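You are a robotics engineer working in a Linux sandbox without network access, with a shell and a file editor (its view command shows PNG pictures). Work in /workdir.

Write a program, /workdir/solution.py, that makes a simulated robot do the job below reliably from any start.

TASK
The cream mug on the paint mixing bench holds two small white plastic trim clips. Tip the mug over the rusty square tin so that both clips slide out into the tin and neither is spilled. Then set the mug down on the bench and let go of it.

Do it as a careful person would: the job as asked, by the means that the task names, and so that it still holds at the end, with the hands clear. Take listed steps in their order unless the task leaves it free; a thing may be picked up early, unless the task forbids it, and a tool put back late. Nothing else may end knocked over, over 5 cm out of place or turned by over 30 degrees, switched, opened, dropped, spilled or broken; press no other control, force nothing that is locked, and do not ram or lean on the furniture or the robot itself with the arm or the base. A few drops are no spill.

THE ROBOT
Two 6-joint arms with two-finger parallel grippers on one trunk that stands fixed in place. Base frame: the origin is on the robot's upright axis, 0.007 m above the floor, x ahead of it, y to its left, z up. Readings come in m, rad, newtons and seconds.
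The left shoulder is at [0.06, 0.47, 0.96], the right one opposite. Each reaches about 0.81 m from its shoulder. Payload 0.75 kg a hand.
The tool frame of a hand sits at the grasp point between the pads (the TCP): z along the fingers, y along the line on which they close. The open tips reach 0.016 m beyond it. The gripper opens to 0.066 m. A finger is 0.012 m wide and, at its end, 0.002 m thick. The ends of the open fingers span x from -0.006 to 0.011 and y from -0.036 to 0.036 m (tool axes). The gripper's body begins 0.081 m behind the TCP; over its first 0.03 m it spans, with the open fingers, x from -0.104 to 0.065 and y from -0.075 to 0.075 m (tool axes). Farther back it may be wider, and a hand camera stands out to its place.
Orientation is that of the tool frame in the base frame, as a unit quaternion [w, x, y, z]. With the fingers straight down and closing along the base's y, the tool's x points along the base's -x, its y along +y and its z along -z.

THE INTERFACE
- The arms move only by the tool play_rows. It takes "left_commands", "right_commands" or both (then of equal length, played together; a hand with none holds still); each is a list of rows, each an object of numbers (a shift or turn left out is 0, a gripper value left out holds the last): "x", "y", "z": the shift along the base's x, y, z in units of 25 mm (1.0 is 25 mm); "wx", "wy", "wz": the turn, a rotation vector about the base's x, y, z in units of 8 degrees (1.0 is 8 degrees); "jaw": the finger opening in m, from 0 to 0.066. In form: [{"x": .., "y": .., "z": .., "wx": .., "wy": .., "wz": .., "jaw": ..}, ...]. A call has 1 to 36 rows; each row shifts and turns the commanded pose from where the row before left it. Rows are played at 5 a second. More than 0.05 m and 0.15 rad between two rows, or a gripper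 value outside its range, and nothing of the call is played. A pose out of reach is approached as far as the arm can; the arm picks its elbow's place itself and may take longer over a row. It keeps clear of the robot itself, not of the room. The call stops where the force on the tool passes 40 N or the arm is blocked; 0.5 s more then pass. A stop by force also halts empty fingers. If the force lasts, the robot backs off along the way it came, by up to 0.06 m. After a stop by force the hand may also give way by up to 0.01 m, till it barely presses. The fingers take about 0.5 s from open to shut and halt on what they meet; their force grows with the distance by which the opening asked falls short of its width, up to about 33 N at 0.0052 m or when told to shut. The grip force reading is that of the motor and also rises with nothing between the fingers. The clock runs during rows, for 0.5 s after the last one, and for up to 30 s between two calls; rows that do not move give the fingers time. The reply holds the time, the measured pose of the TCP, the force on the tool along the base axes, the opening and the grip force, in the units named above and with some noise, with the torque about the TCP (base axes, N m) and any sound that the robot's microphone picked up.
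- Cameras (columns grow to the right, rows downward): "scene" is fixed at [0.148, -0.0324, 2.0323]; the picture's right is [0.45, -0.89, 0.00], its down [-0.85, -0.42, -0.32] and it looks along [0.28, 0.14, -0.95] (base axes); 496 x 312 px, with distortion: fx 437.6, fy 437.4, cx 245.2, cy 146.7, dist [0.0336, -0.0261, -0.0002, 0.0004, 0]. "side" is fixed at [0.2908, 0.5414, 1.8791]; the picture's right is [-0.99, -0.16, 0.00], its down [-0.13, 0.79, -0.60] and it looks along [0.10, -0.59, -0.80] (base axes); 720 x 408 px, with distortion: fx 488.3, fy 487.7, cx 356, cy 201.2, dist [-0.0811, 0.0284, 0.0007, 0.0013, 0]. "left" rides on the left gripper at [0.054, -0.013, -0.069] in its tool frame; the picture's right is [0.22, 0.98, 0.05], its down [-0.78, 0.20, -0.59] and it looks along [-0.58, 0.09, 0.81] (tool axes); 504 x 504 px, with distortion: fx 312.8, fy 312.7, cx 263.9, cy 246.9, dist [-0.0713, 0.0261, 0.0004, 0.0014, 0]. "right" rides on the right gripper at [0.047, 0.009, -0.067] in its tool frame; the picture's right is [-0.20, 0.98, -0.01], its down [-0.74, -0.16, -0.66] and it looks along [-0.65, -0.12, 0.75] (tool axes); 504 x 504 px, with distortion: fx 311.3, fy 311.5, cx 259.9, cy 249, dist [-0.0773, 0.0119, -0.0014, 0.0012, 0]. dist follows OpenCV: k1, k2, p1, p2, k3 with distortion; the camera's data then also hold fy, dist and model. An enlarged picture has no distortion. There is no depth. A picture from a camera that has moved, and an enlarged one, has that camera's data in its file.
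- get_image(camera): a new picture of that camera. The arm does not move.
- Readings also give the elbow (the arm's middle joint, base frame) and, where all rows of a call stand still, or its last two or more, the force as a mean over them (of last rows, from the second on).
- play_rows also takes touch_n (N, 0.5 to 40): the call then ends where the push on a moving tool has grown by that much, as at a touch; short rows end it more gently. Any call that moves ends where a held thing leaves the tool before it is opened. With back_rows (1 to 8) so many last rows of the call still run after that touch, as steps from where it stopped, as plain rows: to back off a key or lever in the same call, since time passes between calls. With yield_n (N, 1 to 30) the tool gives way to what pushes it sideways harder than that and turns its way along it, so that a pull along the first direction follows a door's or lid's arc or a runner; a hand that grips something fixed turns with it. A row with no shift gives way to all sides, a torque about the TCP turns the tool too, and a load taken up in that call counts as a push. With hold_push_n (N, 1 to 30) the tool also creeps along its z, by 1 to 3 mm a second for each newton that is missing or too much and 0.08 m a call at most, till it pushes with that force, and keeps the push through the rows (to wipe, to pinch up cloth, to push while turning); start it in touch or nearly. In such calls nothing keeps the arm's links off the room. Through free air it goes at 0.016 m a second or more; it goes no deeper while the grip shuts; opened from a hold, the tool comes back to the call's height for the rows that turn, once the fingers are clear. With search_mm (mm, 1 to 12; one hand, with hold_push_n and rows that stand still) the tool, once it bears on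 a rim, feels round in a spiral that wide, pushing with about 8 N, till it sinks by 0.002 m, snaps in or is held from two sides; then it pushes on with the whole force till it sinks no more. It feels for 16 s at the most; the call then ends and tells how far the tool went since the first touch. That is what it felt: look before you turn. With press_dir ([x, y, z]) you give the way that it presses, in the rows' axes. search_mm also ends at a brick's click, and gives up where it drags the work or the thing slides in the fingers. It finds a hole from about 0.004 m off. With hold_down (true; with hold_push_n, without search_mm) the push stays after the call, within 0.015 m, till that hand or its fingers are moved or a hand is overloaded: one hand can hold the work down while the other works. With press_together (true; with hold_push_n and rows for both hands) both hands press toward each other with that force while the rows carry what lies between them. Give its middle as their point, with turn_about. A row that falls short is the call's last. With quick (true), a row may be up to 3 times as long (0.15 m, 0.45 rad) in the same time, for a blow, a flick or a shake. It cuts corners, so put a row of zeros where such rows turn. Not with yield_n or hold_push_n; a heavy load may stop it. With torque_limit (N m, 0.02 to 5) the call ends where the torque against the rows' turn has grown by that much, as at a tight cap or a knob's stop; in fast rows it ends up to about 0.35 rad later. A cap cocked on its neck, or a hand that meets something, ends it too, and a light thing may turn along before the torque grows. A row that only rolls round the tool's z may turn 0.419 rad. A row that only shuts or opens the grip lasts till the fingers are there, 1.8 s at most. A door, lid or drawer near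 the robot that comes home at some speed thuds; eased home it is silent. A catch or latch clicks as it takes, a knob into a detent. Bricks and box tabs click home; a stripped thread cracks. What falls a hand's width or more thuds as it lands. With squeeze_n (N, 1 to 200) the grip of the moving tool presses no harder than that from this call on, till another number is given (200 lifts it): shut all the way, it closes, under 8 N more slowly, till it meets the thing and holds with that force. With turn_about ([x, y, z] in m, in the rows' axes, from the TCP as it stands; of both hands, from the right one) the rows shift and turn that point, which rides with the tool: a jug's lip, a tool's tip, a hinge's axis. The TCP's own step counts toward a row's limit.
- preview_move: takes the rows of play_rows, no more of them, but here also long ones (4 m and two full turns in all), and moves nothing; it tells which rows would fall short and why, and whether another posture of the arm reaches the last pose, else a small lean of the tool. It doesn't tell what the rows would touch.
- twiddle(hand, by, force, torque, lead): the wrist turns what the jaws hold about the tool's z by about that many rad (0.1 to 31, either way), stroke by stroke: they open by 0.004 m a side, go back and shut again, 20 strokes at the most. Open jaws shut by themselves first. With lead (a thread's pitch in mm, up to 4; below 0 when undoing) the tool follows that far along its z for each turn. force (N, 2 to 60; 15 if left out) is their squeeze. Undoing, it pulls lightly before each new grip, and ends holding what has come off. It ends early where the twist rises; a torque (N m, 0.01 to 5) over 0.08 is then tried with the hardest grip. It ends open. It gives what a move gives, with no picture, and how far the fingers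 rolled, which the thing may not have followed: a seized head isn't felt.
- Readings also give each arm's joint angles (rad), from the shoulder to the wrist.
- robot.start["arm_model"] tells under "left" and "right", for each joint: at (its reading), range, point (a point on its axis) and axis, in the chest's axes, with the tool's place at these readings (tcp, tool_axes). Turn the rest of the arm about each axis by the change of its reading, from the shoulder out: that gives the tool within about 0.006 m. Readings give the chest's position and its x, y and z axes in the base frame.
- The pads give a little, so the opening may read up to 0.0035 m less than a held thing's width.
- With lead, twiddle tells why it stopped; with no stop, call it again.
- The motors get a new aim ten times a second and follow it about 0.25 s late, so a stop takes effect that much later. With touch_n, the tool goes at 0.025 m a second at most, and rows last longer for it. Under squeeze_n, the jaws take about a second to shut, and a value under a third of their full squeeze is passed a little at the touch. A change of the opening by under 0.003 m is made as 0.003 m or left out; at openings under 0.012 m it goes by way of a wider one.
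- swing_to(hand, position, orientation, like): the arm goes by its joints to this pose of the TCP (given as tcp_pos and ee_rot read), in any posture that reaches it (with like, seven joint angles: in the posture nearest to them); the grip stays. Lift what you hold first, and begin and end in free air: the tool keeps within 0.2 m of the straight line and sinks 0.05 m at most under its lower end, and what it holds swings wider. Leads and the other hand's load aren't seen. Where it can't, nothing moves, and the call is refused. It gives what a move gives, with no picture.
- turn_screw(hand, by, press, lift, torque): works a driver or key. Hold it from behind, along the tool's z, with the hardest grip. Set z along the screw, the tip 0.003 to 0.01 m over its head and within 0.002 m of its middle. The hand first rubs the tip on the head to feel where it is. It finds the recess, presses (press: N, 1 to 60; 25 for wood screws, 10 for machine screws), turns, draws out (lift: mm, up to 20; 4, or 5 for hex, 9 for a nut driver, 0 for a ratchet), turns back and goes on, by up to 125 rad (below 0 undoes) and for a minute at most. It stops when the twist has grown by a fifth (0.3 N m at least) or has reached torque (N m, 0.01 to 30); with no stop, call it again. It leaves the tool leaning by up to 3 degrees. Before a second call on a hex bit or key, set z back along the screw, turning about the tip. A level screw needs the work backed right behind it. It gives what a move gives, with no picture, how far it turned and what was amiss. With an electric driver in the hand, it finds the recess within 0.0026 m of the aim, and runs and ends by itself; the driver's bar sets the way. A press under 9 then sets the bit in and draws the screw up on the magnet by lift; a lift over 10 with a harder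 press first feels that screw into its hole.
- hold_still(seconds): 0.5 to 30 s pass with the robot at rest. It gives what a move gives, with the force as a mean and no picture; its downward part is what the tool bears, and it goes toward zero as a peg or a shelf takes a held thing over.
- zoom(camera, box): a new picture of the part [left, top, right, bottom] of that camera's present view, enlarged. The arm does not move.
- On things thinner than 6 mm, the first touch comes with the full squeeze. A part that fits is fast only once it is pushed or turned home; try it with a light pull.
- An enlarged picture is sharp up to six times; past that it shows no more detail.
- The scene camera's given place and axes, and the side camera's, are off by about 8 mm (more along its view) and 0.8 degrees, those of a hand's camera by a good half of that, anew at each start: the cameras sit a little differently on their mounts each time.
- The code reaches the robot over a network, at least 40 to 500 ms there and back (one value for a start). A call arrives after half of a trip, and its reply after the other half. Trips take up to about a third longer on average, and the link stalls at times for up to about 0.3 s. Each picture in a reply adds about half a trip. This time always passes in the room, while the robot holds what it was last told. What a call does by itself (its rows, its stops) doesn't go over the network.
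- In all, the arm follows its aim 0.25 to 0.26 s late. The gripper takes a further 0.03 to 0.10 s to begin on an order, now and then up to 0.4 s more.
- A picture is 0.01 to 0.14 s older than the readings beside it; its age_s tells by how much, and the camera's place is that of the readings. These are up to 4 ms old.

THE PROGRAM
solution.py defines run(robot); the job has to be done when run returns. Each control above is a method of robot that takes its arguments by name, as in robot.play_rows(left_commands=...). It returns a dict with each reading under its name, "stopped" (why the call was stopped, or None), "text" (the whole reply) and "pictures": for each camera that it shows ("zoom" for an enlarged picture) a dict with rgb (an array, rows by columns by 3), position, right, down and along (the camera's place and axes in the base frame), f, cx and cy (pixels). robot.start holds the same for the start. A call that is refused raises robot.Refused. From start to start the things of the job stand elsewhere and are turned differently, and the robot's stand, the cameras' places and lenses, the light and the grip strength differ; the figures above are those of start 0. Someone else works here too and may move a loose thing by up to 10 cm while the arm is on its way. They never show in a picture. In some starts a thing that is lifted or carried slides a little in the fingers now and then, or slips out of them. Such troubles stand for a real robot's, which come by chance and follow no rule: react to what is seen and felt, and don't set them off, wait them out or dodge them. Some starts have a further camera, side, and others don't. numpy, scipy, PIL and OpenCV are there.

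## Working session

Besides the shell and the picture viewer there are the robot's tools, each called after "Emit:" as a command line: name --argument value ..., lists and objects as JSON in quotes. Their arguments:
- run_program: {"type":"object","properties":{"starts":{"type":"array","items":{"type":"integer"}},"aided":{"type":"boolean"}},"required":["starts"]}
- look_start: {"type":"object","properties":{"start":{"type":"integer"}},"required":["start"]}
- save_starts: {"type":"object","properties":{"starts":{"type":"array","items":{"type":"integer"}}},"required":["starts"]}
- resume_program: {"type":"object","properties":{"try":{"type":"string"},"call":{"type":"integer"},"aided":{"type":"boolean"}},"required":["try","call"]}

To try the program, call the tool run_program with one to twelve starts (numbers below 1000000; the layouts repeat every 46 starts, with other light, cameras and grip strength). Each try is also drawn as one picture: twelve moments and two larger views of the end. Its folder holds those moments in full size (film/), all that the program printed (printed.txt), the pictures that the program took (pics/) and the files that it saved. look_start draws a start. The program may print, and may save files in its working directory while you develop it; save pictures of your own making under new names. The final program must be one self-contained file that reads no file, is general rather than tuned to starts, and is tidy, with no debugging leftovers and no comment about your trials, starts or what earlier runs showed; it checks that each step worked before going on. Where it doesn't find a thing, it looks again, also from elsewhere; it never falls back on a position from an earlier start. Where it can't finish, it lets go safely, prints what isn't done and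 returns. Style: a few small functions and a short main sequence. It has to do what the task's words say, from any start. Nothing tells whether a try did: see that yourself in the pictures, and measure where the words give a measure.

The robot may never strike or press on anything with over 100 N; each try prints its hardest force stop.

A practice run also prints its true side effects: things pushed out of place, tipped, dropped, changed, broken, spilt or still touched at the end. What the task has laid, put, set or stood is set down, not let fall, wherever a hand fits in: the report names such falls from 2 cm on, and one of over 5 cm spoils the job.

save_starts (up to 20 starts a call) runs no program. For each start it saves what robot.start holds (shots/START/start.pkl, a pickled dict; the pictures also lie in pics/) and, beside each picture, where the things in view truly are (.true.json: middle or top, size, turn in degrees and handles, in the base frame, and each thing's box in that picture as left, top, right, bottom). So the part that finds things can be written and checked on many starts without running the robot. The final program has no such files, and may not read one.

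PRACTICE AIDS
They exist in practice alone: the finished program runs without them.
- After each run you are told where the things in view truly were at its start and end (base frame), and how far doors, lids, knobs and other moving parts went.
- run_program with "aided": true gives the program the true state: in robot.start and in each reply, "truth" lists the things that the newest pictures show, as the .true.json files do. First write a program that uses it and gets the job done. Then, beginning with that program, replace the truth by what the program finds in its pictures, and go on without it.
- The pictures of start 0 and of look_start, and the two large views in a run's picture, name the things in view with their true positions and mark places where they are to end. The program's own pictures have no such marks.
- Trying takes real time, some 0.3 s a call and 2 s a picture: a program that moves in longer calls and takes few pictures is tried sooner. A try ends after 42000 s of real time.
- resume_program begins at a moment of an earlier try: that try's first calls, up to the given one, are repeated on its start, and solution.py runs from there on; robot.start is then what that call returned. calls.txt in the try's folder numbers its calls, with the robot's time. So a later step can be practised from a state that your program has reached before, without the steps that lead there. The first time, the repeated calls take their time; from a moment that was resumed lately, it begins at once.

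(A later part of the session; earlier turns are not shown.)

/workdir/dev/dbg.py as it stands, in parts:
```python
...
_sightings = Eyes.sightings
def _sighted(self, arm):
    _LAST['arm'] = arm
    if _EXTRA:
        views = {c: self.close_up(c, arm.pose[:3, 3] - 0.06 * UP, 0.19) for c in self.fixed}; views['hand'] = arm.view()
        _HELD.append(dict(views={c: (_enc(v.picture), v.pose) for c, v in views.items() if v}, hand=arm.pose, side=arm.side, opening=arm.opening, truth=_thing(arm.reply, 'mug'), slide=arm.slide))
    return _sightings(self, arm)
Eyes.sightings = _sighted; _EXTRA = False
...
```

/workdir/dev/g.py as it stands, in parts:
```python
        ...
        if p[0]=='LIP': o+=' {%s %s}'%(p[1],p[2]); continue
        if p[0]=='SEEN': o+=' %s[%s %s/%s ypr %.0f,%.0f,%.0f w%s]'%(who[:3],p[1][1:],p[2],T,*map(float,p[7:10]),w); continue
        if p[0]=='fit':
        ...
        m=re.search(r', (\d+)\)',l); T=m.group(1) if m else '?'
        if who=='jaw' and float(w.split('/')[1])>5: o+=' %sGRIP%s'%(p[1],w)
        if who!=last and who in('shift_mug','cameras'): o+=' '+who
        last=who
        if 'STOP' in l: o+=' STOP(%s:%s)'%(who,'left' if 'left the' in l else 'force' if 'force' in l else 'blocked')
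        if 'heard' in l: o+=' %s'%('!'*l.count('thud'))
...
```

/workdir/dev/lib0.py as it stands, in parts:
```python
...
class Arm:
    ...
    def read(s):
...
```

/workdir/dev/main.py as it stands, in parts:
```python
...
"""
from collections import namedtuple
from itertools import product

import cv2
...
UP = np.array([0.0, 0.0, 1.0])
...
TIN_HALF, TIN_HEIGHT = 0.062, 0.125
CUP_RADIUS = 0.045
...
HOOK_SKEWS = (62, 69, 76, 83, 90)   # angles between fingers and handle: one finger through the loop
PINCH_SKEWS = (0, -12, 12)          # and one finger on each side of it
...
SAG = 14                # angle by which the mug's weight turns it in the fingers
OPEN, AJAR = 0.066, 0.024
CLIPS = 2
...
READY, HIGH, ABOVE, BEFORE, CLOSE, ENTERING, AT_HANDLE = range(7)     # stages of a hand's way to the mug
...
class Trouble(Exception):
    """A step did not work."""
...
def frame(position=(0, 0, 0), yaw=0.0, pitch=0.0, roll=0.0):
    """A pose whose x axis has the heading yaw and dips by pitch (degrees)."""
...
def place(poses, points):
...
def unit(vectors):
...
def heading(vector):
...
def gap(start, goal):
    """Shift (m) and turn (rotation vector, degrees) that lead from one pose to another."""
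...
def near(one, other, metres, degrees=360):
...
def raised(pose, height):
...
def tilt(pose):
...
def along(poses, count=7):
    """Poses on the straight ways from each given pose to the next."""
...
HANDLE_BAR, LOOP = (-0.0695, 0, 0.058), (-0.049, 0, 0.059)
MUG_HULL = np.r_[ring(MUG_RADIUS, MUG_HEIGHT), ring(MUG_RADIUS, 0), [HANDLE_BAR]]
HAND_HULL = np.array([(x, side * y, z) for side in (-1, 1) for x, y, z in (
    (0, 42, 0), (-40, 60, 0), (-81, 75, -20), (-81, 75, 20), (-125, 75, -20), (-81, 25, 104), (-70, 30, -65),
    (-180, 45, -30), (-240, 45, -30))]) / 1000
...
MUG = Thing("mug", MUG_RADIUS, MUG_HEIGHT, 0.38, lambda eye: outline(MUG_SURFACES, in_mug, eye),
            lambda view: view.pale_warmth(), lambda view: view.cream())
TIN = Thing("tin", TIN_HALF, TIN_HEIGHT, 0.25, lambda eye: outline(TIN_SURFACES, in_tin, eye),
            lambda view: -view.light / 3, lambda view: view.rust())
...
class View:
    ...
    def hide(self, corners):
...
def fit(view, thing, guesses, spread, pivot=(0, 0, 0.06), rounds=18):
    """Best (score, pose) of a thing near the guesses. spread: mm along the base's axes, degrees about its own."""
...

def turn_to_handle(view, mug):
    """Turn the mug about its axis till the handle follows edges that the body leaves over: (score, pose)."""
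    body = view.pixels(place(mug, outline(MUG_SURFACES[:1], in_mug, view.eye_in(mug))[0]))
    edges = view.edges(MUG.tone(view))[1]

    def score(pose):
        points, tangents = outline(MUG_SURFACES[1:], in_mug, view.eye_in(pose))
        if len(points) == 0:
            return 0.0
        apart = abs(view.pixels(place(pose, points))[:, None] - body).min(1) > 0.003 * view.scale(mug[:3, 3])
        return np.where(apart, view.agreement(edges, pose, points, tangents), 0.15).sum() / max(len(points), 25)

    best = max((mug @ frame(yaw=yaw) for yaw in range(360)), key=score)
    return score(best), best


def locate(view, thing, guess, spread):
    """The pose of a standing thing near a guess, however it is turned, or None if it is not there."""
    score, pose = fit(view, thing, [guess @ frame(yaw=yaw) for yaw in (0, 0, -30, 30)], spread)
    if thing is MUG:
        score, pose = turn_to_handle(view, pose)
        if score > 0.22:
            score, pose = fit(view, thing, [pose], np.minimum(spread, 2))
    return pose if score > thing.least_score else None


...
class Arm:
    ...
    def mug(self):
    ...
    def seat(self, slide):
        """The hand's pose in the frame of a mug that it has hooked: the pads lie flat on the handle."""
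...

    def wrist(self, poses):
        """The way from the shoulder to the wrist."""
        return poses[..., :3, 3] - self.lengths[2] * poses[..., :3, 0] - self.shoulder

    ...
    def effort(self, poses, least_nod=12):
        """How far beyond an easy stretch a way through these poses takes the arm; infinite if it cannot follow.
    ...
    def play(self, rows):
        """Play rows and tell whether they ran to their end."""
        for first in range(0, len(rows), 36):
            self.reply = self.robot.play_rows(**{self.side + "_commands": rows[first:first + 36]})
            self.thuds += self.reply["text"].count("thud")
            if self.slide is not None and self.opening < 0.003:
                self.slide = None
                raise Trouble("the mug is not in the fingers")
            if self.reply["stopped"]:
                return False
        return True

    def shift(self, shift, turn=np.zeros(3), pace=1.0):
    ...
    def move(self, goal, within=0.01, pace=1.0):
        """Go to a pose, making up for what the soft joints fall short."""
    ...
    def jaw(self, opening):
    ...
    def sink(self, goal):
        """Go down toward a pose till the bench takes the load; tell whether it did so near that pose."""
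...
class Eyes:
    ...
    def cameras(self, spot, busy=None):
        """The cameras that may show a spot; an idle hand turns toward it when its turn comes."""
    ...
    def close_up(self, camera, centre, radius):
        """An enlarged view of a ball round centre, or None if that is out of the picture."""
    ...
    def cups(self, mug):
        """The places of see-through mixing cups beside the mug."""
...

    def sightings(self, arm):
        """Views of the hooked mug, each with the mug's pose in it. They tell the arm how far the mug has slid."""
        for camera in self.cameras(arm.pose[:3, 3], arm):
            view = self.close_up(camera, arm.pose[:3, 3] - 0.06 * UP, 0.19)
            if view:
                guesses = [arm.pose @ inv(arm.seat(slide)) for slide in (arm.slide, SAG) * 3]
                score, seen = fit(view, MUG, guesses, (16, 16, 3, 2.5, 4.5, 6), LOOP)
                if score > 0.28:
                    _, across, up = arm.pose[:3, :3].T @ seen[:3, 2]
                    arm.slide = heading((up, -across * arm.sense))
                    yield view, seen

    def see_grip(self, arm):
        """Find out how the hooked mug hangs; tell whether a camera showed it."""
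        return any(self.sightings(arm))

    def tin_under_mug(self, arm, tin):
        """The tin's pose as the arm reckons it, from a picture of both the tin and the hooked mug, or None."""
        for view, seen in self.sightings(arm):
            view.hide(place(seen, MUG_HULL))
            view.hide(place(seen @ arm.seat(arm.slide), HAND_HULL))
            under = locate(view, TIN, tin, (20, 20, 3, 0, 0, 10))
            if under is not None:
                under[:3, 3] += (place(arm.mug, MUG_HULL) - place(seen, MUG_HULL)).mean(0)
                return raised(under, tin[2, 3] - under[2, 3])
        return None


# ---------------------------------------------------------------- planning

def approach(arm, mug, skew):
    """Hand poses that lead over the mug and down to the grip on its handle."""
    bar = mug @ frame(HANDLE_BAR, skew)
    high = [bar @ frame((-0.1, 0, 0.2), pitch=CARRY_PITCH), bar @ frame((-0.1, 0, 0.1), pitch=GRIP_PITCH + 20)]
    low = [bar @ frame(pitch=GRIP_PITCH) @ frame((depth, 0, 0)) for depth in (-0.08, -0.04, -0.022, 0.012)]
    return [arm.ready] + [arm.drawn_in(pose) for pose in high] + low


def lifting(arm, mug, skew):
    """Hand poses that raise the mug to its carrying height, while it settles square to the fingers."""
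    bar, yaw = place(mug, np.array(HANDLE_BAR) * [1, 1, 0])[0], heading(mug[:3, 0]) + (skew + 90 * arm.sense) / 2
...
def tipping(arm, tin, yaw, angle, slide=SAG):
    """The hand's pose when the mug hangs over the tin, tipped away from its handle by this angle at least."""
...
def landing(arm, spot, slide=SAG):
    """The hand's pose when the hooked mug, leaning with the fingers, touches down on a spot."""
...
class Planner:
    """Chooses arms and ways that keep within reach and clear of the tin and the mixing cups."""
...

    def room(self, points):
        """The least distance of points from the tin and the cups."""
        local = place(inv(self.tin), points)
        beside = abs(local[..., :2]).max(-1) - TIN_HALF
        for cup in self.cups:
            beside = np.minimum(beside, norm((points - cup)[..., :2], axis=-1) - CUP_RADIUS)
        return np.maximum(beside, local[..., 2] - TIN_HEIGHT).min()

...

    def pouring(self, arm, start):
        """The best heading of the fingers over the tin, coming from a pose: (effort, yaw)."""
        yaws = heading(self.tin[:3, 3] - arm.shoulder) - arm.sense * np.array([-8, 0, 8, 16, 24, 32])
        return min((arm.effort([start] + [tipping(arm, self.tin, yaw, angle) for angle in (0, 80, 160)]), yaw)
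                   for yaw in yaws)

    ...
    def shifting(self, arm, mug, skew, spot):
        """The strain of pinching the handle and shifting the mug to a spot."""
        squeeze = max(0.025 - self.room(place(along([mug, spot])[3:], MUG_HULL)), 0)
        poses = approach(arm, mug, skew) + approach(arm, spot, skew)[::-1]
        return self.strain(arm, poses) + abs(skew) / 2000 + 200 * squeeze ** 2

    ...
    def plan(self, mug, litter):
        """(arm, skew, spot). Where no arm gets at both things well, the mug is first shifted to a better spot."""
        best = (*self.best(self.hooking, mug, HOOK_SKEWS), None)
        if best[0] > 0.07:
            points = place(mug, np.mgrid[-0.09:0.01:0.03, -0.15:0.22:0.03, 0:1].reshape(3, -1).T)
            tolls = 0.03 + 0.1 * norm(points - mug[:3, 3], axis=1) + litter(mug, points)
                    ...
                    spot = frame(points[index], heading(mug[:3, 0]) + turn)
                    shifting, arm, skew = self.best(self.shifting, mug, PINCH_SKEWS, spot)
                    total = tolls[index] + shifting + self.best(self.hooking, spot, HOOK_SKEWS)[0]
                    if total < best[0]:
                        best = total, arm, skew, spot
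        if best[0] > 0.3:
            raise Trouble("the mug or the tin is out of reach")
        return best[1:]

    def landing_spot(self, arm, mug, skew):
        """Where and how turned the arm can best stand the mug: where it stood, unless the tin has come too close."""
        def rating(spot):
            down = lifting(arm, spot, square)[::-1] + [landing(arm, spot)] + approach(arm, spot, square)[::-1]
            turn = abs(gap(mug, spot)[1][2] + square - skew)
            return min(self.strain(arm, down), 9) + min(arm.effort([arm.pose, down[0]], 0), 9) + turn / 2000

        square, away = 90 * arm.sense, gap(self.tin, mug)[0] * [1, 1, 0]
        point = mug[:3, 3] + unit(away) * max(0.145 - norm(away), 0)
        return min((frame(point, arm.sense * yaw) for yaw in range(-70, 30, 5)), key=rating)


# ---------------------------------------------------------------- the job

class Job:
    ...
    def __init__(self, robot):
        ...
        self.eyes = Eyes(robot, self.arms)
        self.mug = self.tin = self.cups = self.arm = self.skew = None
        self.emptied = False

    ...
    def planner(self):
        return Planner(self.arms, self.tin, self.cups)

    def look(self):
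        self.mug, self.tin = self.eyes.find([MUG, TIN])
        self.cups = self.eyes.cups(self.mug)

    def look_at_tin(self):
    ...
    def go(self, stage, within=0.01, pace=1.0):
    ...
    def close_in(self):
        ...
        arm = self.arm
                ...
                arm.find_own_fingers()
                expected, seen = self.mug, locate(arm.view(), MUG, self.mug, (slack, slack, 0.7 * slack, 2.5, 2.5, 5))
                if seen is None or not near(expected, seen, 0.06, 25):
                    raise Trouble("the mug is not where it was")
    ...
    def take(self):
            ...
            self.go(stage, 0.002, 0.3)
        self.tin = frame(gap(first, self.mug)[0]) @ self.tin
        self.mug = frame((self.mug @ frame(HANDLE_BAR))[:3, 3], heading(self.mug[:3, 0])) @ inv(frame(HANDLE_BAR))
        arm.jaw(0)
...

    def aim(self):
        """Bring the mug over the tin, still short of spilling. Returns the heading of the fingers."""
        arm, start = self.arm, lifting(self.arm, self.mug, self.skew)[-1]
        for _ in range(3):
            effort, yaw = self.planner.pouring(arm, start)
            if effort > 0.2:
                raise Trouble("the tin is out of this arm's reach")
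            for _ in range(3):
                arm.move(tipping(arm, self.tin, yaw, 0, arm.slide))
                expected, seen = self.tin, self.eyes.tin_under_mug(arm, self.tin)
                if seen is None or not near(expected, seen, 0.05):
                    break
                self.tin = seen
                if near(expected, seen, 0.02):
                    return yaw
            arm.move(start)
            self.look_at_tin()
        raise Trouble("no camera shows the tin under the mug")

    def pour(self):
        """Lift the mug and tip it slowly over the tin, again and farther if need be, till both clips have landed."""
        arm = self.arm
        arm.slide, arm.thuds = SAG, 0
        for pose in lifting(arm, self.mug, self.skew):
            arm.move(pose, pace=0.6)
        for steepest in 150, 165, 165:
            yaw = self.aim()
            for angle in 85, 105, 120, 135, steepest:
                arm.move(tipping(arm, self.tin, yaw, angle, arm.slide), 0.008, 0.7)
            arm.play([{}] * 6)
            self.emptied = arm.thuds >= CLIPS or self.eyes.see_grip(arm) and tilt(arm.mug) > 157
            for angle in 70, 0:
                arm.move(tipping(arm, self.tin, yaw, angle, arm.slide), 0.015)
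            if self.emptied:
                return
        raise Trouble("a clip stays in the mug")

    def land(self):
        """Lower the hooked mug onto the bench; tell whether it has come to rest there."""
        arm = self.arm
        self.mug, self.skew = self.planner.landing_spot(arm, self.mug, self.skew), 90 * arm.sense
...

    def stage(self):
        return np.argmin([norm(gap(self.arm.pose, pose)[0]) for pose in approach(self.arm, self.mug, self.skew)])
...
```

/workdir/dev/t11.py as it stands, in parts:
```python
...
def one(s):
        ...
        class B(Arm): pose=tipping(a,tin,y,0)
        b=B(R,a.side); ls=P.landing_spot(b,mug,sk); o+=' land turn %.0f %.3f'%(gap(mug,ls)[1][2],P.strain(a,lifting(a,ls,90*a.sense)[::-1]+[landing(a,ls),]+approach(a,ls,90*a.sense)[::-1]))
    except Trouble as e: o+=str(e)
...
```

```bash
cd /workdir && cut -c1-130 runs/021_start9/log.txt | sed -n '6,20p'; grep -E "aim|sightings|locate tin" runs/021_start9/log.txt | cut -c1-125 | sed -n '5,32p'; grep -B9 -m3 "retire" runs/021_start16/log.txt >/dev/null; awk '/close_in/{b=b"\n"$0;next} /fit/{b=b"\n"$0;next} /retire/{if(b~/close_in/)print b} {b=""}' runs/021_start16/log.txt | cut -c1-130
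```

```text
7.8 r take 6 350.1 -194.3 1139.3 64.7 -5.3 0.5 w 66.1/0 F 12 e0.004 j-55,-51,47 ([0.455, -0.114, 0.936], 164.0, 0) 
9.8 r take 7 352.9 -196.0 1043.1 64.9 41.4 0.5 w 66.1/0 F 13 e0.005 j-137,-38,120 ([0.455, -0.114, 0.936], 164.0, 0) 
  fit 5 recognise tin 0.42 447.9 52.5 883.2 -21.5 0.0 0.0 | off -32.1 2.5 3.2 -21.5 0.0 0.0
  fit 6 locate tin 0.36 447.3 47.4 886.9 -20.4 0.0 0.0 | off 1.3 -5.0 3.8 1.1 0.0 0.0
11.7 r close_in 1 352.8 -194.6 1039.5 65.1 42.4 -0.0 w 66.1/0 F 12 e0.005 j-138,-38,120 ([0.455, -0.114, 0.936], 164.0, 0) 
  fit 7 find_own_fingers fingers 0.75 347.7 -190.4 1033.7 65.1 42.4 -0.0 | off 5.1 6.4 -3.1 -0.0 0.0 0.0
  fit 8 locate mug 0.59 462.8 -121.6 891.7 -17.9 2.8 2.2 | off -0.7 3.9 9.3 0.4 2.8 2.2
  fit 9 locate mug 0.60 462.8 -121.6 891.6 -18.0 2.9 2.1 | off -0.0 0.1 -0.1 -0.1 0.1 -0.0
14.6 r close_in 5 370.3 -168.6 984.9 65.8 20.3 2.3 w 66.1/0 F 7 e0.005 j-64,-38,46 ([0.455, -0.114, 0.936], 164.0, 0) 
15.3 r close_in 1 368.8 -171.5 980.9 65.7 20.1 2.5 w 66.1/0 F 8 e0.005 j-63,-39,45 ([0.455, -0.114, 0.936], 164.0, 0) 
  fit 10 find_own_fingers fingers 0.69 368.7 -171.7 981.0 65.7 20.1 2.5 | off -0.3 0.0 0.0 -0.0 0.0 0.0
  fit 11 locate mug 0.49 475.8 -128.6 896.9 -44.3 2.1 2.6 | off 14.3 -2.5 6.1 -26.2 -1.4 2.0
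  fit 12 locate mug 0.49 476.2 -128.5 897.0 -44.6 2.0 3.1 | off 0.2 0.4 0.1 -1.3 -0.2 0.5
17.6 r retire 3 361.1 -199.5 1032.5 68.9 41.1 6.8 w 66.1/0 F 9 e0.005 j-131,-41,116 ([0.455, -0.114, 0.936], 164.0, 0) 
19.7 r retire 7 367.2 -203.0 1160.2 63.4 -6.8 2.0 w 66.1/0 F 8 e0.004 j-57,-51,52 ([0.455, -0.114, 0.936], 164.0, 0) 
65.1 r aim 8 453.8 73.8 1175.7 38.3 -6.6 -2.1 w 7.3/24 F 20 e0.007 j55,-27,-57 ([0.474, 0.05, 1.166], 130.0, 9) 
66.2 r aim 2 455.9 79.4 1163.1 38.5 -6.5 -1.9 w 7.3/23 F 20 e0.007 j53,-28,-54 ([0.476, 0.055, 1.153], 130.0, 9) 
  fit 30 sightings mug 0.54 473.7 58.1 1084.5 -49.6 10.7 7.4 | off -27.0 13.3 -6.8 2.6 -1.2 0.7
  fit 31 locate tin 0.40 454.3 43.1 897.1 159.4 0.0 0.0 | off 5.4 1.6 0.2 -0.3 0.0 0.0
68.4 r aim 2 463.5 57.5 1137.6 37.9 -3.8 -1.2 w 7.3/24 F 25 e0.007 j49,-28,-48 ([0.484, 0.033, 1.126], 130.0, 7) 
69.5 r aim 3 460.7 47.4 1163.5 37.7 -3.8 -1.1 w 7.3/24 F 17 e0.008 j53,-26,-53 ([0.481, 0.023, 1.152], 129.0, 7) 
  fit 32 sightings mug 0.54 474.8 32.2 1082.7 -48.0 21.7 8.7 | off -34.2 17.8 -11.6 4.6 10.3 4.1
  fit 33 locate tin 0.18 504.2 20.1 897.2 146.7 0.0 0.0 | off -36.9 -22.9 0.3 -12.6 0.0 0.0
  fit 34 sightings mug 0.54 486.5 15.0 1101.6 -51.0 1.7 6.4 | off -7.2 18.6 27.4 3.3 -20.4 2.1
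  fit 35 locate tin 0.43 441.0 66.3 901.3 159.5 0.0 0.0 | off 38.6 -43.9 4.4 0.2 0.0 0.0
73.1 r aim 2 437.7 61.6 1179.8 38.0 -6.7 0.4 w 7.3/24 F 19 e0.007 j54,-30,-52 ([0.458, 0.038, 1.168], 130.0, 10) 
74.2 r aim 3 441.3 71.1 1155.2 37.8 -6.8 0.8 w 7.3/24 F 19 e0.006 j51,-32,-48 ([0.461, 0.048, 1.142], 130.0, 10) 
  fit 36 sightings mug 0.59 455.9 46.5 1078.3 -52.1 11.9 6.6 | off -37.8 8.6 -14.7 0.7 8.1 -0.3
  fit 37 locate tin 0.38 454.0 43.4 897.6 159.8 0.0 0.0 | off -5.8 -11.7 0.7 0.3 0.0 0.0
77.4 r aim 8 417.9 -102.9 1144.6 61.6 -4.2 1.4 w 7.7/24 F 18 e0.005 j-43,-39,40 ([0.456, -0.116, 1.122], 153.0, 8) 
78.3 r aim 1 410.5 -108.2 1153.5 62.2 -4.7 1.2 w 7.7/24 F 18 e0.005 j-45,-39,41 ([0.449, -0.12, 1.131], 153.0, 7) 
  fit 39 locate tin 0.36 447.3 47.5 886.6 -20.5 0.0 0.0 | off 1.5 -4.9 3.6 1.0 0.0 0.0
81.5 r aim 8 442.9 79.7 1168.0 31.9 -6.1 -1.8 w 7.3/24 F 20 e0.006 j66,-36,-67 ([0.459, 0.053, 1.158], 125.0, 7) 
82.3 r aim 1 446.7 85.4 1160.5 31.8 -5.8 -1.5 w 7.3/24 F 22 e0.006 j67,-36,-67 ([0.46, 0.058, 1.149], 125.0, 7) 
  fit 40 sightings mug 0.55 460.3 65.3 1083.9 -50.5 14.4 6.8 | off -34.3 14.5 -8.7 7.9 5.6 -0.2
  fit 41 locate tin 0.38 454.0 43.2 897.1 -20.5 0.0 0.0 | off 7.8 -1.6 0.2 -0.0 0.0 0.0
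84.3 r aim 2 463.3 55.2 1142.1 30.7 -3.9 -1.3 w 7.3/24 F 24 e0.006 j62,-35,-61 ([0.477, 0.028, 1.13], 123.0, 7) 
85.4 r aim 3 458.9 47.0 1164.5 30.7 -3.9 -1.3 w 7.3/24 F 18 e0.006 j66,-34,-65 ([0.472, 0.019, 1.153], 123.0, 7) 
  fit 42 sightings mug 0.54 470.8 26.5 1084.9 -53.6 17.2 5.4 | off -26.3 15.8 -5.2 6.3 2.2 0.1
  fit 43 locate tin 0.38 454.6 43.4 899.3 -21.1 0.0 0.0 | off -10.6 28.6 2.4 -0.5 0.0 0.0
  fit 44 sightings mug 0.50 451.9 -124.2 942.2 -16.5 9.0 5.1 | off -2.9 19.0 3.9 -0.6 -9.1 0.2
  fit 49 locate tin 0.36 447.3 47.5 886.3 -20.5 0.0 0.0 | off 1.4 -5.1 3.3 1.1 0.0 0.0

  fit 20 recognise tin 0.42 545.1 55.1 883.3 -16.1 0.0 0.0 | off -24.9 -4.9 3.3 -16.1 0.0 0.0
  fit 21 locate tin 0.39 547.3 59.3 891.1 -15.0 0.0 0.0 | off 0.9 4.6 7.8 1.1 0.0 0.0
118.7 r close_in 1 534.7 -179.7 1038.2 84.3 42.4 0.5 w 66.1/0 F 18 e0.003 j-133,-69,102 ([0.593, -0.07, 0.934], -173.0, 0) 
  fit 22 find_own_fingers fingers 0.74 534.7 -179.7 1038.2 84.3 42.4 0.5 | off 0.0 0.0 -0.0 0.0 0.0 -0.0
  fit 23 locate mug 0.60 607.0 -69.7 884.3 9.8 -2.1 -1.4 | off -9.2 3.0 2.4 2.5 -2.1 -1.4
  fit 24 locate mug 0.60 607.0 -69.7 884.3 9.8 -2.1 -1.5 | off 0.0 0.0 -0.0 0.0 -0.0 -0.0
122.2 r close_in 5 531.4 -150.6 975.8 84.1 23.1 -3.3 w 66.1/0 F 6 e0.003 j-103,-60,68 ([0.593, -0.07, 0.934], -173.0, 0) 
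123.1 r close_in 1 530.1 -153.7 970.2 83.9 22.8 -3.2 w 66.1/0 F 6 e0.003 j-102,-60,67 ([0.593, -0.07, 0.934], -173.0, 0) 
  fit 25 find_own_fingers fingers 0.72 530.1 -153.7 970.2 83.9 22.8 -3.2 | off -0.0 -0.0 -0.0 0.0 0.0 -0.0
  fit 26 locate mug 0.56 607.0 -64.5 886.0 8.5 -3.3 -0.7 | off 0.9 5.0 1.8 -1.3 -1.2 0.7
  fit 27 locate mug 0.55 606.9 -64.9 885.7 -26.7 -3.3 0.2 | off 0.1 -0.4 -0.3 -0.2 -0.2 -1.1
```

```bash
cd /workdir && python3 dev/ov.py view/a.png 3 021_start9:9,12,33 021_start16:24,26,27
```

```text
(no output)
```

View /workdir/view/a.png

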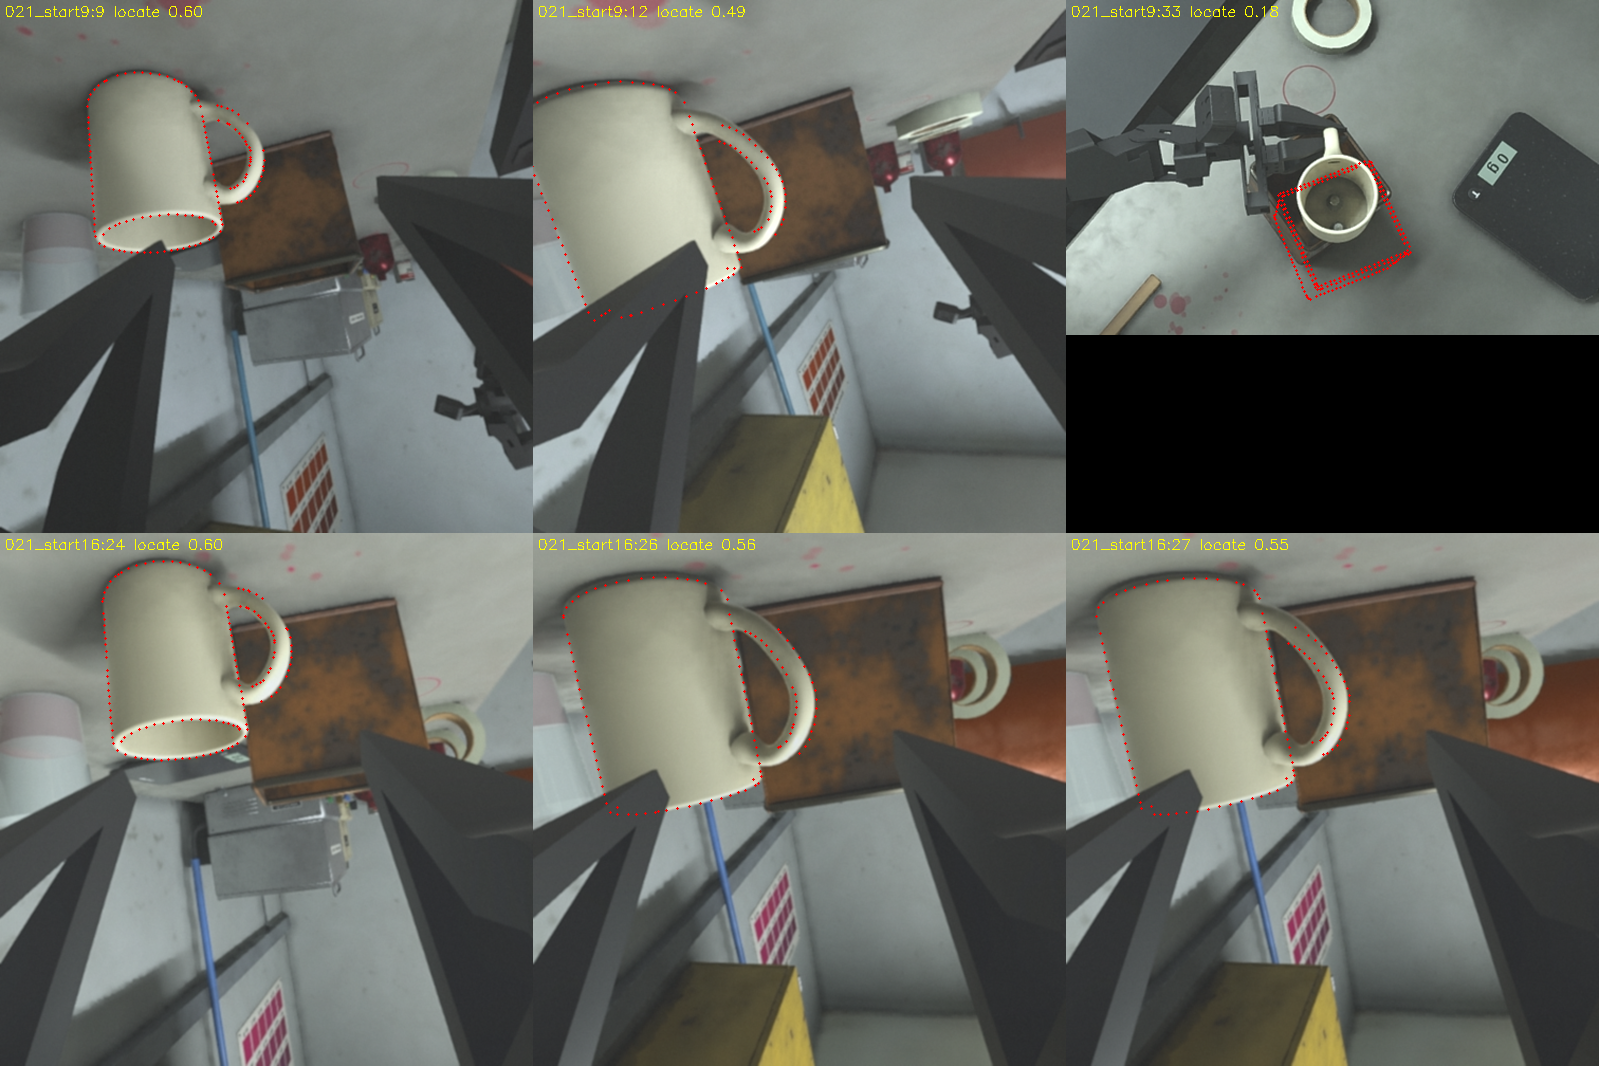

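```bash
cd /workdir && cp dev/main.py dev/main_v7.py && python3 - <<'E'
s=open('dev/main.py').read()
def rep(a,b,n=1):
    global s
    assert s.count(a)==n,(a,s.count(a))
    s=s.replace(a,b)
def cut(a,b,new):
    global s
    i=s.index(a); j=s.index(b,i); s=s[:i]+new+s[j:]
rep("from collections import namedtuple\n","from collections import namedtuple\nfrom contextlib import suppress\n")
rep("from itertools import product","from itertools import islice, product")
rep("def turn_to_handle(view, mug):","def turn_to_handle(view, mug, turn):")
rep("for yaw in range(360)), key=score)","for yaw in range(-turn, turn)), key=score)")
cut("def locate(view","        if score > 0.22:",'''def locate(view, thing, guess, spread, turn=180):
    """The pose of a standing thing near a guess, turned by up to this angle, or None if it is not there."""
    score, pose = fit(view, thing, [guess @ frame(yaw=share * turn / 6) for share in (0, 0, -1, 1)], spread)
    if thing is MUG:
        score, pose = turn_to_handle(view, pose, turn)
''')
rep('''                expected, seen = self.mug, locate(arm.view(), MUG, self.mug, (slack, slack, 0.7 * slack, 2.5, 2.5, 5))
                if seen is None or not near(expected, seen, 0.06, 25):''','''                expected = self.mug
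                seen = locate(arm.view(), MUG, expected, (slack, slack, 0.7 * slack, 2.5, 2.5, 0.15 * slack), 4)
                if seen is None or not near(expected, seen, 0.003 * slack, 20):''')
cut("    def sightings(self, arm):","# ---------------------------------------------------------------- planning",'''    def sightings(self, arm):
        """Views of the hooked mug, each with how far off things may seem in it and the mug's pose in it."""
        for camera in self.cameras(arm.pose[:3, 3], arm):
            view = self.close_up(camera, arm.pose[:3, 3] - 0.08 * UP, 0.2)
            slack = np.array((25, 15, 25, 2, 2, 8) if camera in self.arms else (17, 17, 3, 0, 0, 6))
            if view:
                score, seen = fit(view, MUG, [arm.pose @ inv(arm.seat(SAG))] * 6, slack + (0, 0, 0, 2.5, 4.5, 0), LOOP)
                if score > 0.28:
                    yield view, slack, seen

    def see_grip(self, arm):
        """Find out how the hooked mug hangs; tell whether a camera showed it."""
        poses = [seen for _, _, seen in islice(self.sightings(arm), len(self.fixed))]
        arm.note_slide(poses)
        return bool(poses)

    def tin_under_mug(self, arm, tin):
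        """The tin's pose as the arm reckons it, from up to two pictures of both it and the hooked mug, or None."""
        def middle(mug):
            return place(mug, MUG_HULL).mean(0)

        poses, weights, offsets = [], [], []
        for view, slack, seen in self.sightings(arm):
            poses.append(seen)
            view.hide(place(seen, MUG_HULL))
            view.hide(place(seen @ arm.seat(SAG), HAND_HULL))
            under = locate(view, TIN, frame(middle(seen) - middle(arm.mug)) @ tin, slack, 0)
            if under is not None:
                ray = unit(gap(view.pose, seen)[0])
                weights.append(np.eye(3) - 0.97 * np.outer(ray, ray))
                offsets.append(weights[-1] @ middle(frame(yaw=heading(under[:3, 0])) @ inv(under) @ seen))
            if len(offsets) == 2:
                break
        arm.note_slide(poses)
        if not offsets:
            return None
        return frame(middle(arm.mug) - inv(sum(weights)) @ sum(offsets), heading(tin[:3, 0]))


''')
rep('''    def wrist(self, poses):''','''    def note_slide(self, sightings):
        """Take the slide from poses in which the hooked mug was seen."""
        if sightings:
            _, across, up = self.pose[:3, :3].T @ np.mean(sightings, 0)[:3, 2]
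            self.slide = heading((up, -across * self.sense))

    def wrist(self, poses):''')
rep("np.mgrid[-0.09:0.01:0.03, -0.15:0.22:0.03, 0:1]","np.mgrid[-0.15:0.01:0.03, -0.15:0.22:0.03, 0:1]")
rep('''                    shifting, arm, skew = self.best(self.shifting, mug, PINCH_SKEWS, spot)
                    total = tolls[index] + shifting + self.best(self.hooking, spot, HOOK_SKEWS)[0]
                    if total < best[0]:
                        best = total, arm, skew, spot
''','''                    total, arm, skew = self.best(self.shifting, mug, PINCH_SKEWS, spot)
                    total += tolls[index]
                    if total < best[0]:
                        total += self.best(self.hooking, spot, HOOK_SKEWS)[0]
                    if total < best[0]:
                        best = total, arm, skew, spot
''')
rep('''        squeeze = max(0.025 - self.room(place(along([mug, spot])[3:], MUG_HULL)), 0)
''','')
rep("abs(skew) / 2000 + 200 * squeeze ** 2","abs(skew) / 2000 + self.squeeze(along([mug, spot])[3:], MUG_HULL)")
cut("    def room(self, points):","    def pouring(self",'''    def squeeze(self, poses, hull):
        """A toll for how near to the tin and the cups a body comes in these poses."""
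        points = place(poses, hull)
        local = place(inv(self.tin), points)
        beside = abs(local[..., :2]).max(-1) - TIN_HALF
        for cup in self.cups:
            beside = np.minimum(beside, norm((points - cup)[..., :2], axis=-1) - CUP_RADIUS)
        return 200 * max(0.03 - np.maximum(beside, local[..., 2] - TIN_HEIGHT).min(), 0) ** 2

    def strain(self, arm, poses):
        """How near an arm gets to its limits and to other things on a way down to the mug."""
        return arm.effort(poses, 18) + self.squeeze(along(poses), HAND_HULL)

''')
cut("    def landing_spot(self","# ---------------------------------------------------------------- the job",'''    def landing_spot(self, arm, mug, skew):
        """Where and how turned the arm can best stand the mug, near where it stood."""
        def option(shift, turn):
            spot = frame(mug[:3, 3] + shift * away, heading(mug[:3, 0]) + skew - square + turn)
            way = [arm.pose, *lifting(arm, spot, square)[::-1], landing(arm, spot), *approach(arm, spot, square)[::-1]]
            toll = abs(shift) / 2 + abs(turn) / 2000 + self.squeeze(spot, 1.3 * MUG_HULL)
            return toll + min(self.strain(arm, way), 9), spot

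        square, away = 90 * arm.sense, unit(gap(self.tin, mug)[0] * [1, 1, 0])
        options = [option(*change) for change in product(np.linspace(-0.04, 0.12, 9), range(-40, 41, 10))]
        return min(options, key=lambda rated: rated[0])[1]


''')
rep("self.mug = self.tin = self.cups = self.arm = self.skew = None","self.mug = self.tin = self.cups = self.arm = self.skew = None\n        self.bias = np.zeros(3)     # from where the fixed cameras see the mug to where the arm has found it")
rep("        self.cups = self.eyes.cups(self.mug)\n","        self.cups, self.bias = self.eyes.cups(self.mug), np.zeros(3)\n")
rep("return Planner(self.arms, self.tin, self.cups)","return Planner(self.arms, frame(self.bias) @ self.tin, [cup + self.bias for cup in self.cups])")
rep("        self.tin = frame(gap(first, self.mug)[0]) @ self.tin\n","        self.bias = gap(first, self.mug)[0]\n")
cut("    def aim(self):","    def stage(self):",'''    def aim(self):
        """Bring the mug over the tin, still upright. Returns the tin's pose for the arm and the fingers' heading."""
        arm, start = self.arm, lifting(self.arm, self.mug, self.skew)[-1]
        for _ in range(3):
            tin, (effort, yaw) = self.planner.tin, self.planner.pouring(arm, start)
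            if effort > 0.3:
                raise Trouble("the tin is out of this arm's reach")
            for _ in range(3):
                tin[2, 3] = np.clip(tin[2, 3], self.mug[2, 3] - 0.015, self.mug[2, 3] + 0.025)
                arm.move(tipping(arm, tin, yaw, 0, arm.slide))
                expected, tin = tin, self.eyes.tin_under_mug(arm, tin)
                error = np.inf if tin is None else norm(gap(expected, tin)[0][:2])
                if error < 0.02 and near(expected, tin, 0.028):
                    return tin, yaw
                if error > 0.06:
                    break
            arm.move(start)
            self.look_at_tin()
        raise Trouble("no camera shows the tin under the mug")

    def pour(self):
        """Lift the mug and tip it slowly over the tin, again and farther if need be, till both clips have landed."""
        arm = self.arm
        arm.slide, arm.thuds = SAG, 0
        for pose in lifting(arm, self.mug, self.skew):
            arm.move(pose, pace=0.6)
        for steepest in 150, 165, 165:
            tin, yaw = self.aim()
            for angle in 85, 105, 120, 135, steepest:
                arm.move(tipping(arm, tin, yaw, angle, arm.slide), 0.008, 0.7)
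            arm.play([{}] * 6)
            self.emptied = arm.thuds >= CLIPS or self.eyes.see_grip(arm) and tilt(arm.mug) > 157
            for angle in 70, 0:
                arm.move(tipping(arm, tin, yaw, angle, arm.slide), 0.015)
            if self.emptied:
                return
        raise Trouble("a clip stays in the mug")

    def land(self):
        """Lower the hooked mug onto the bench; tell whether it has come to rest there."""
        arm = self.arm
        high = lifting(arm, self.mug, self.skew)[-1]
        arm.move(raised(arm.pose, max(high[2, 3] - arm.pose[2, 3], 0)), 0.02)
        arm.move(high, 0.02)
        with suppress(Trouble):
            self.look_at_tin()
        self.mug, self.skew = self.planner.landing_spot(arm, self.mug, self.skew), 90 * arm.sense
        for pose in lifting(arm, self.mug, self.skew)[::-1]:
            arm.move(pose, pace=0.6)
        self.eyes.see_grip(arm)
        return arm.sink(landing(arm, self.mug, arm.slide))

    def let_go(self):
        """Follow the handle as the mug rights itself, then draw back; tell whether the fingers have come free."""
        arm = self.arm
        arm.slide = None
        arm.jaw(AJAR)
        for pose in along([arm.pose, approach(arm, self.mug, self.skew)[AT_HANDLE]], 5)[1:]:
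            arm.shift(*gap(arm.pose, raised(pose, 0.004)), 0.4)
        for stage, opening in (ENTERING, 0.034), (BEFORE, 0.05):
            arm.jaw(opening)
            self.go(stage, 0.006, 0.4)
        arm.jaw(0)
        arm.slide = SAG if arm.opening > 0.002 else None
        return arm.slide is None

''')
rep("self.opening < 0.003:","self.opening < 0.002:")
open('dev/main.py','w').write(s)
t=open('dev/dbg.py').read()
t=t.replace("    return _sightings(self, arm)","    return _sightings(self, arm)")
open('dev/dbg.py','w').write(t)
t=open('dev/g.py').read()
t=t.replace("float(w.split('/')[1])>5","float(w.split('/')[1])>5 and float(w.split('/')[0])>1")
t=t.replace("o+=' %s[%s %s/%s ypr %.0f,%.0f,%.0f w%s]'%(who[:3],p[1][1:],p[2],T,*map(float,p[7:10]),w)","o+=' %s[%s %s/%s w%s]'%(who[:3],p[1][1:],p[2],T,w.split('/')[0])")
t=t.replace("        last=who\n","        if who=='let_go' and m and T!='0': o+=' t'+T\n        last=who\n")
open('dev/g.py','w').write(t)
t=open('dev/t11.py').read()
t=t.replace("' land turn %.0f %.3f'%(","' land %.2f turn %.0f %.3f'%(gap(mug,ls)[0][1],")
open('dev/t11.py','w').write(t)
E
python3 dev/t11.py | cut -c1-200; cat dev/main.py dev/dbg.py > solution.py
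```

```text
 0 r 9.022  76| l 1.028 -76| right skew 0 0.018 spot [-0.06  0.01] turn 45 lit 0.000 tin 0.154 then left -69 0.012 pour 0.005 off 16 land 0.00 turn 21 0.007 2.1s
 1 r 0.017  62| l inf -62| right skew 62 pour 0.007 off -24 land 0.00 turn -28 0.007 0.4s
 2 r inf  62| l 0.090 -62| left skew -12 0.013 spot [0. 0.] turn 15 lit 0.000 tin 0.338 then left -69 0.015 pour 0.006 off 0 land 0.02 turn 21 0.008 0.7s
 3[[0.69, -0.24]] r 0.320  62| l 2.721 -90| right skew 0 0.026 spot [-0.15 -0.03] turn 0 lit 0.000 tin 0.163 then left -62 0.024 pour 0.010 off 0 land 0.00 turn 28 0.212 7.0s

 5 r 0.017  76| l 1.066 -83| right skew 76 pour 0.006 off -32 land 0.00 turn -14 0.008 0.4s
 6 r 9.017  69| l 0.728 -76| right skew 0 0.007 spot [-0.06  0.03] turn 30 lit 0.000 tin 0.247 then left -69 0.020 pour 0.010 off 0 land 0.04 turn 31 0.045 3.1s
 7 r 0.014  69| l 0.548 -83| right skew 69 pour 0.007 off -32 land 0.00 turn -21 0.007 0.5s
 8 r 9.019  69| l 0.454 -62| right skew 0 0.007 spot [-0.03  0.  ] turn 15 lit 0.000 tin 0.236 then left -76 0.023 pour 0.008 off 0 land 0.04 turn 14 0.033 0.9s
 9 r 0.020  76| l 1.003 -69| right skew 76 pour 0.008 off -16 land 0.00 turn -14 0.010 0.4s
10 r 0.017  69| l 0.986 -90| right skew 69 pour 0.010 off -8 land -0.02 turn -21 0.007 0.5s
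11 r 0.014  69| l 0.441 -76| right skew 69 pour 0.007 off -24 land 0.00 turn -21 0.008 0.5s
12 r 9.018  69| l 0.017 -69| left skew -69 pour 0.007 off 0 land 0.04 turn 21 0.015 0.5s
13 r inf  62| l 0.413 -62| left skew -12 0.013 spot [-0.06  0.  ] turn -0 lit 0.000 tin 0.205 then left -69 0.014 pour 0.007 off 24 land 0.00 turn 21 0.008 2.2s
14 r 0.014  69| l 0.698 -69| right skew 69 pour 0.008 off -16 land 0.00 turn -21 0.008 0.5s
15[[0.66, -0.25]] r 1.109  76| l 9.084 -76| right skew 0 0.010 spot [-0.1   0.07] turn -15 lit 0.000 tin 0.261 then left -62 0.022 pour 0.008 off 0 land 0.04 turn 28 0.037 6.7s
16 r 0.152  69| l 1.805 -62| right skew 12 0.065 spot [-0.17 -0.05] turn 0 lit 0.000 tin 0.232 then left -69 0.018 pour 0.009 off 24 land 0.02 turn 21 0.059 7.1s
17 r 0.035  69| l 0.589 -90| right skew 69 pour 0.028 off 0 land 0.00 turn -21 0.007 0.5s
18 r 0.014  69| l 1.253 -83| right skew 69 pour 0.007 off -24 land 0.00 turn -21 0.007 0.5s
19 r 9.024  76| l 0.995 -62| right skew 12 0.013 spot [-0.06 -0.02] turn 30 lit 0.000 tin 0.168 then left -62 0.017 pour 0.006 off 8 land 0.00 turn 28 0.008 2.5s
```

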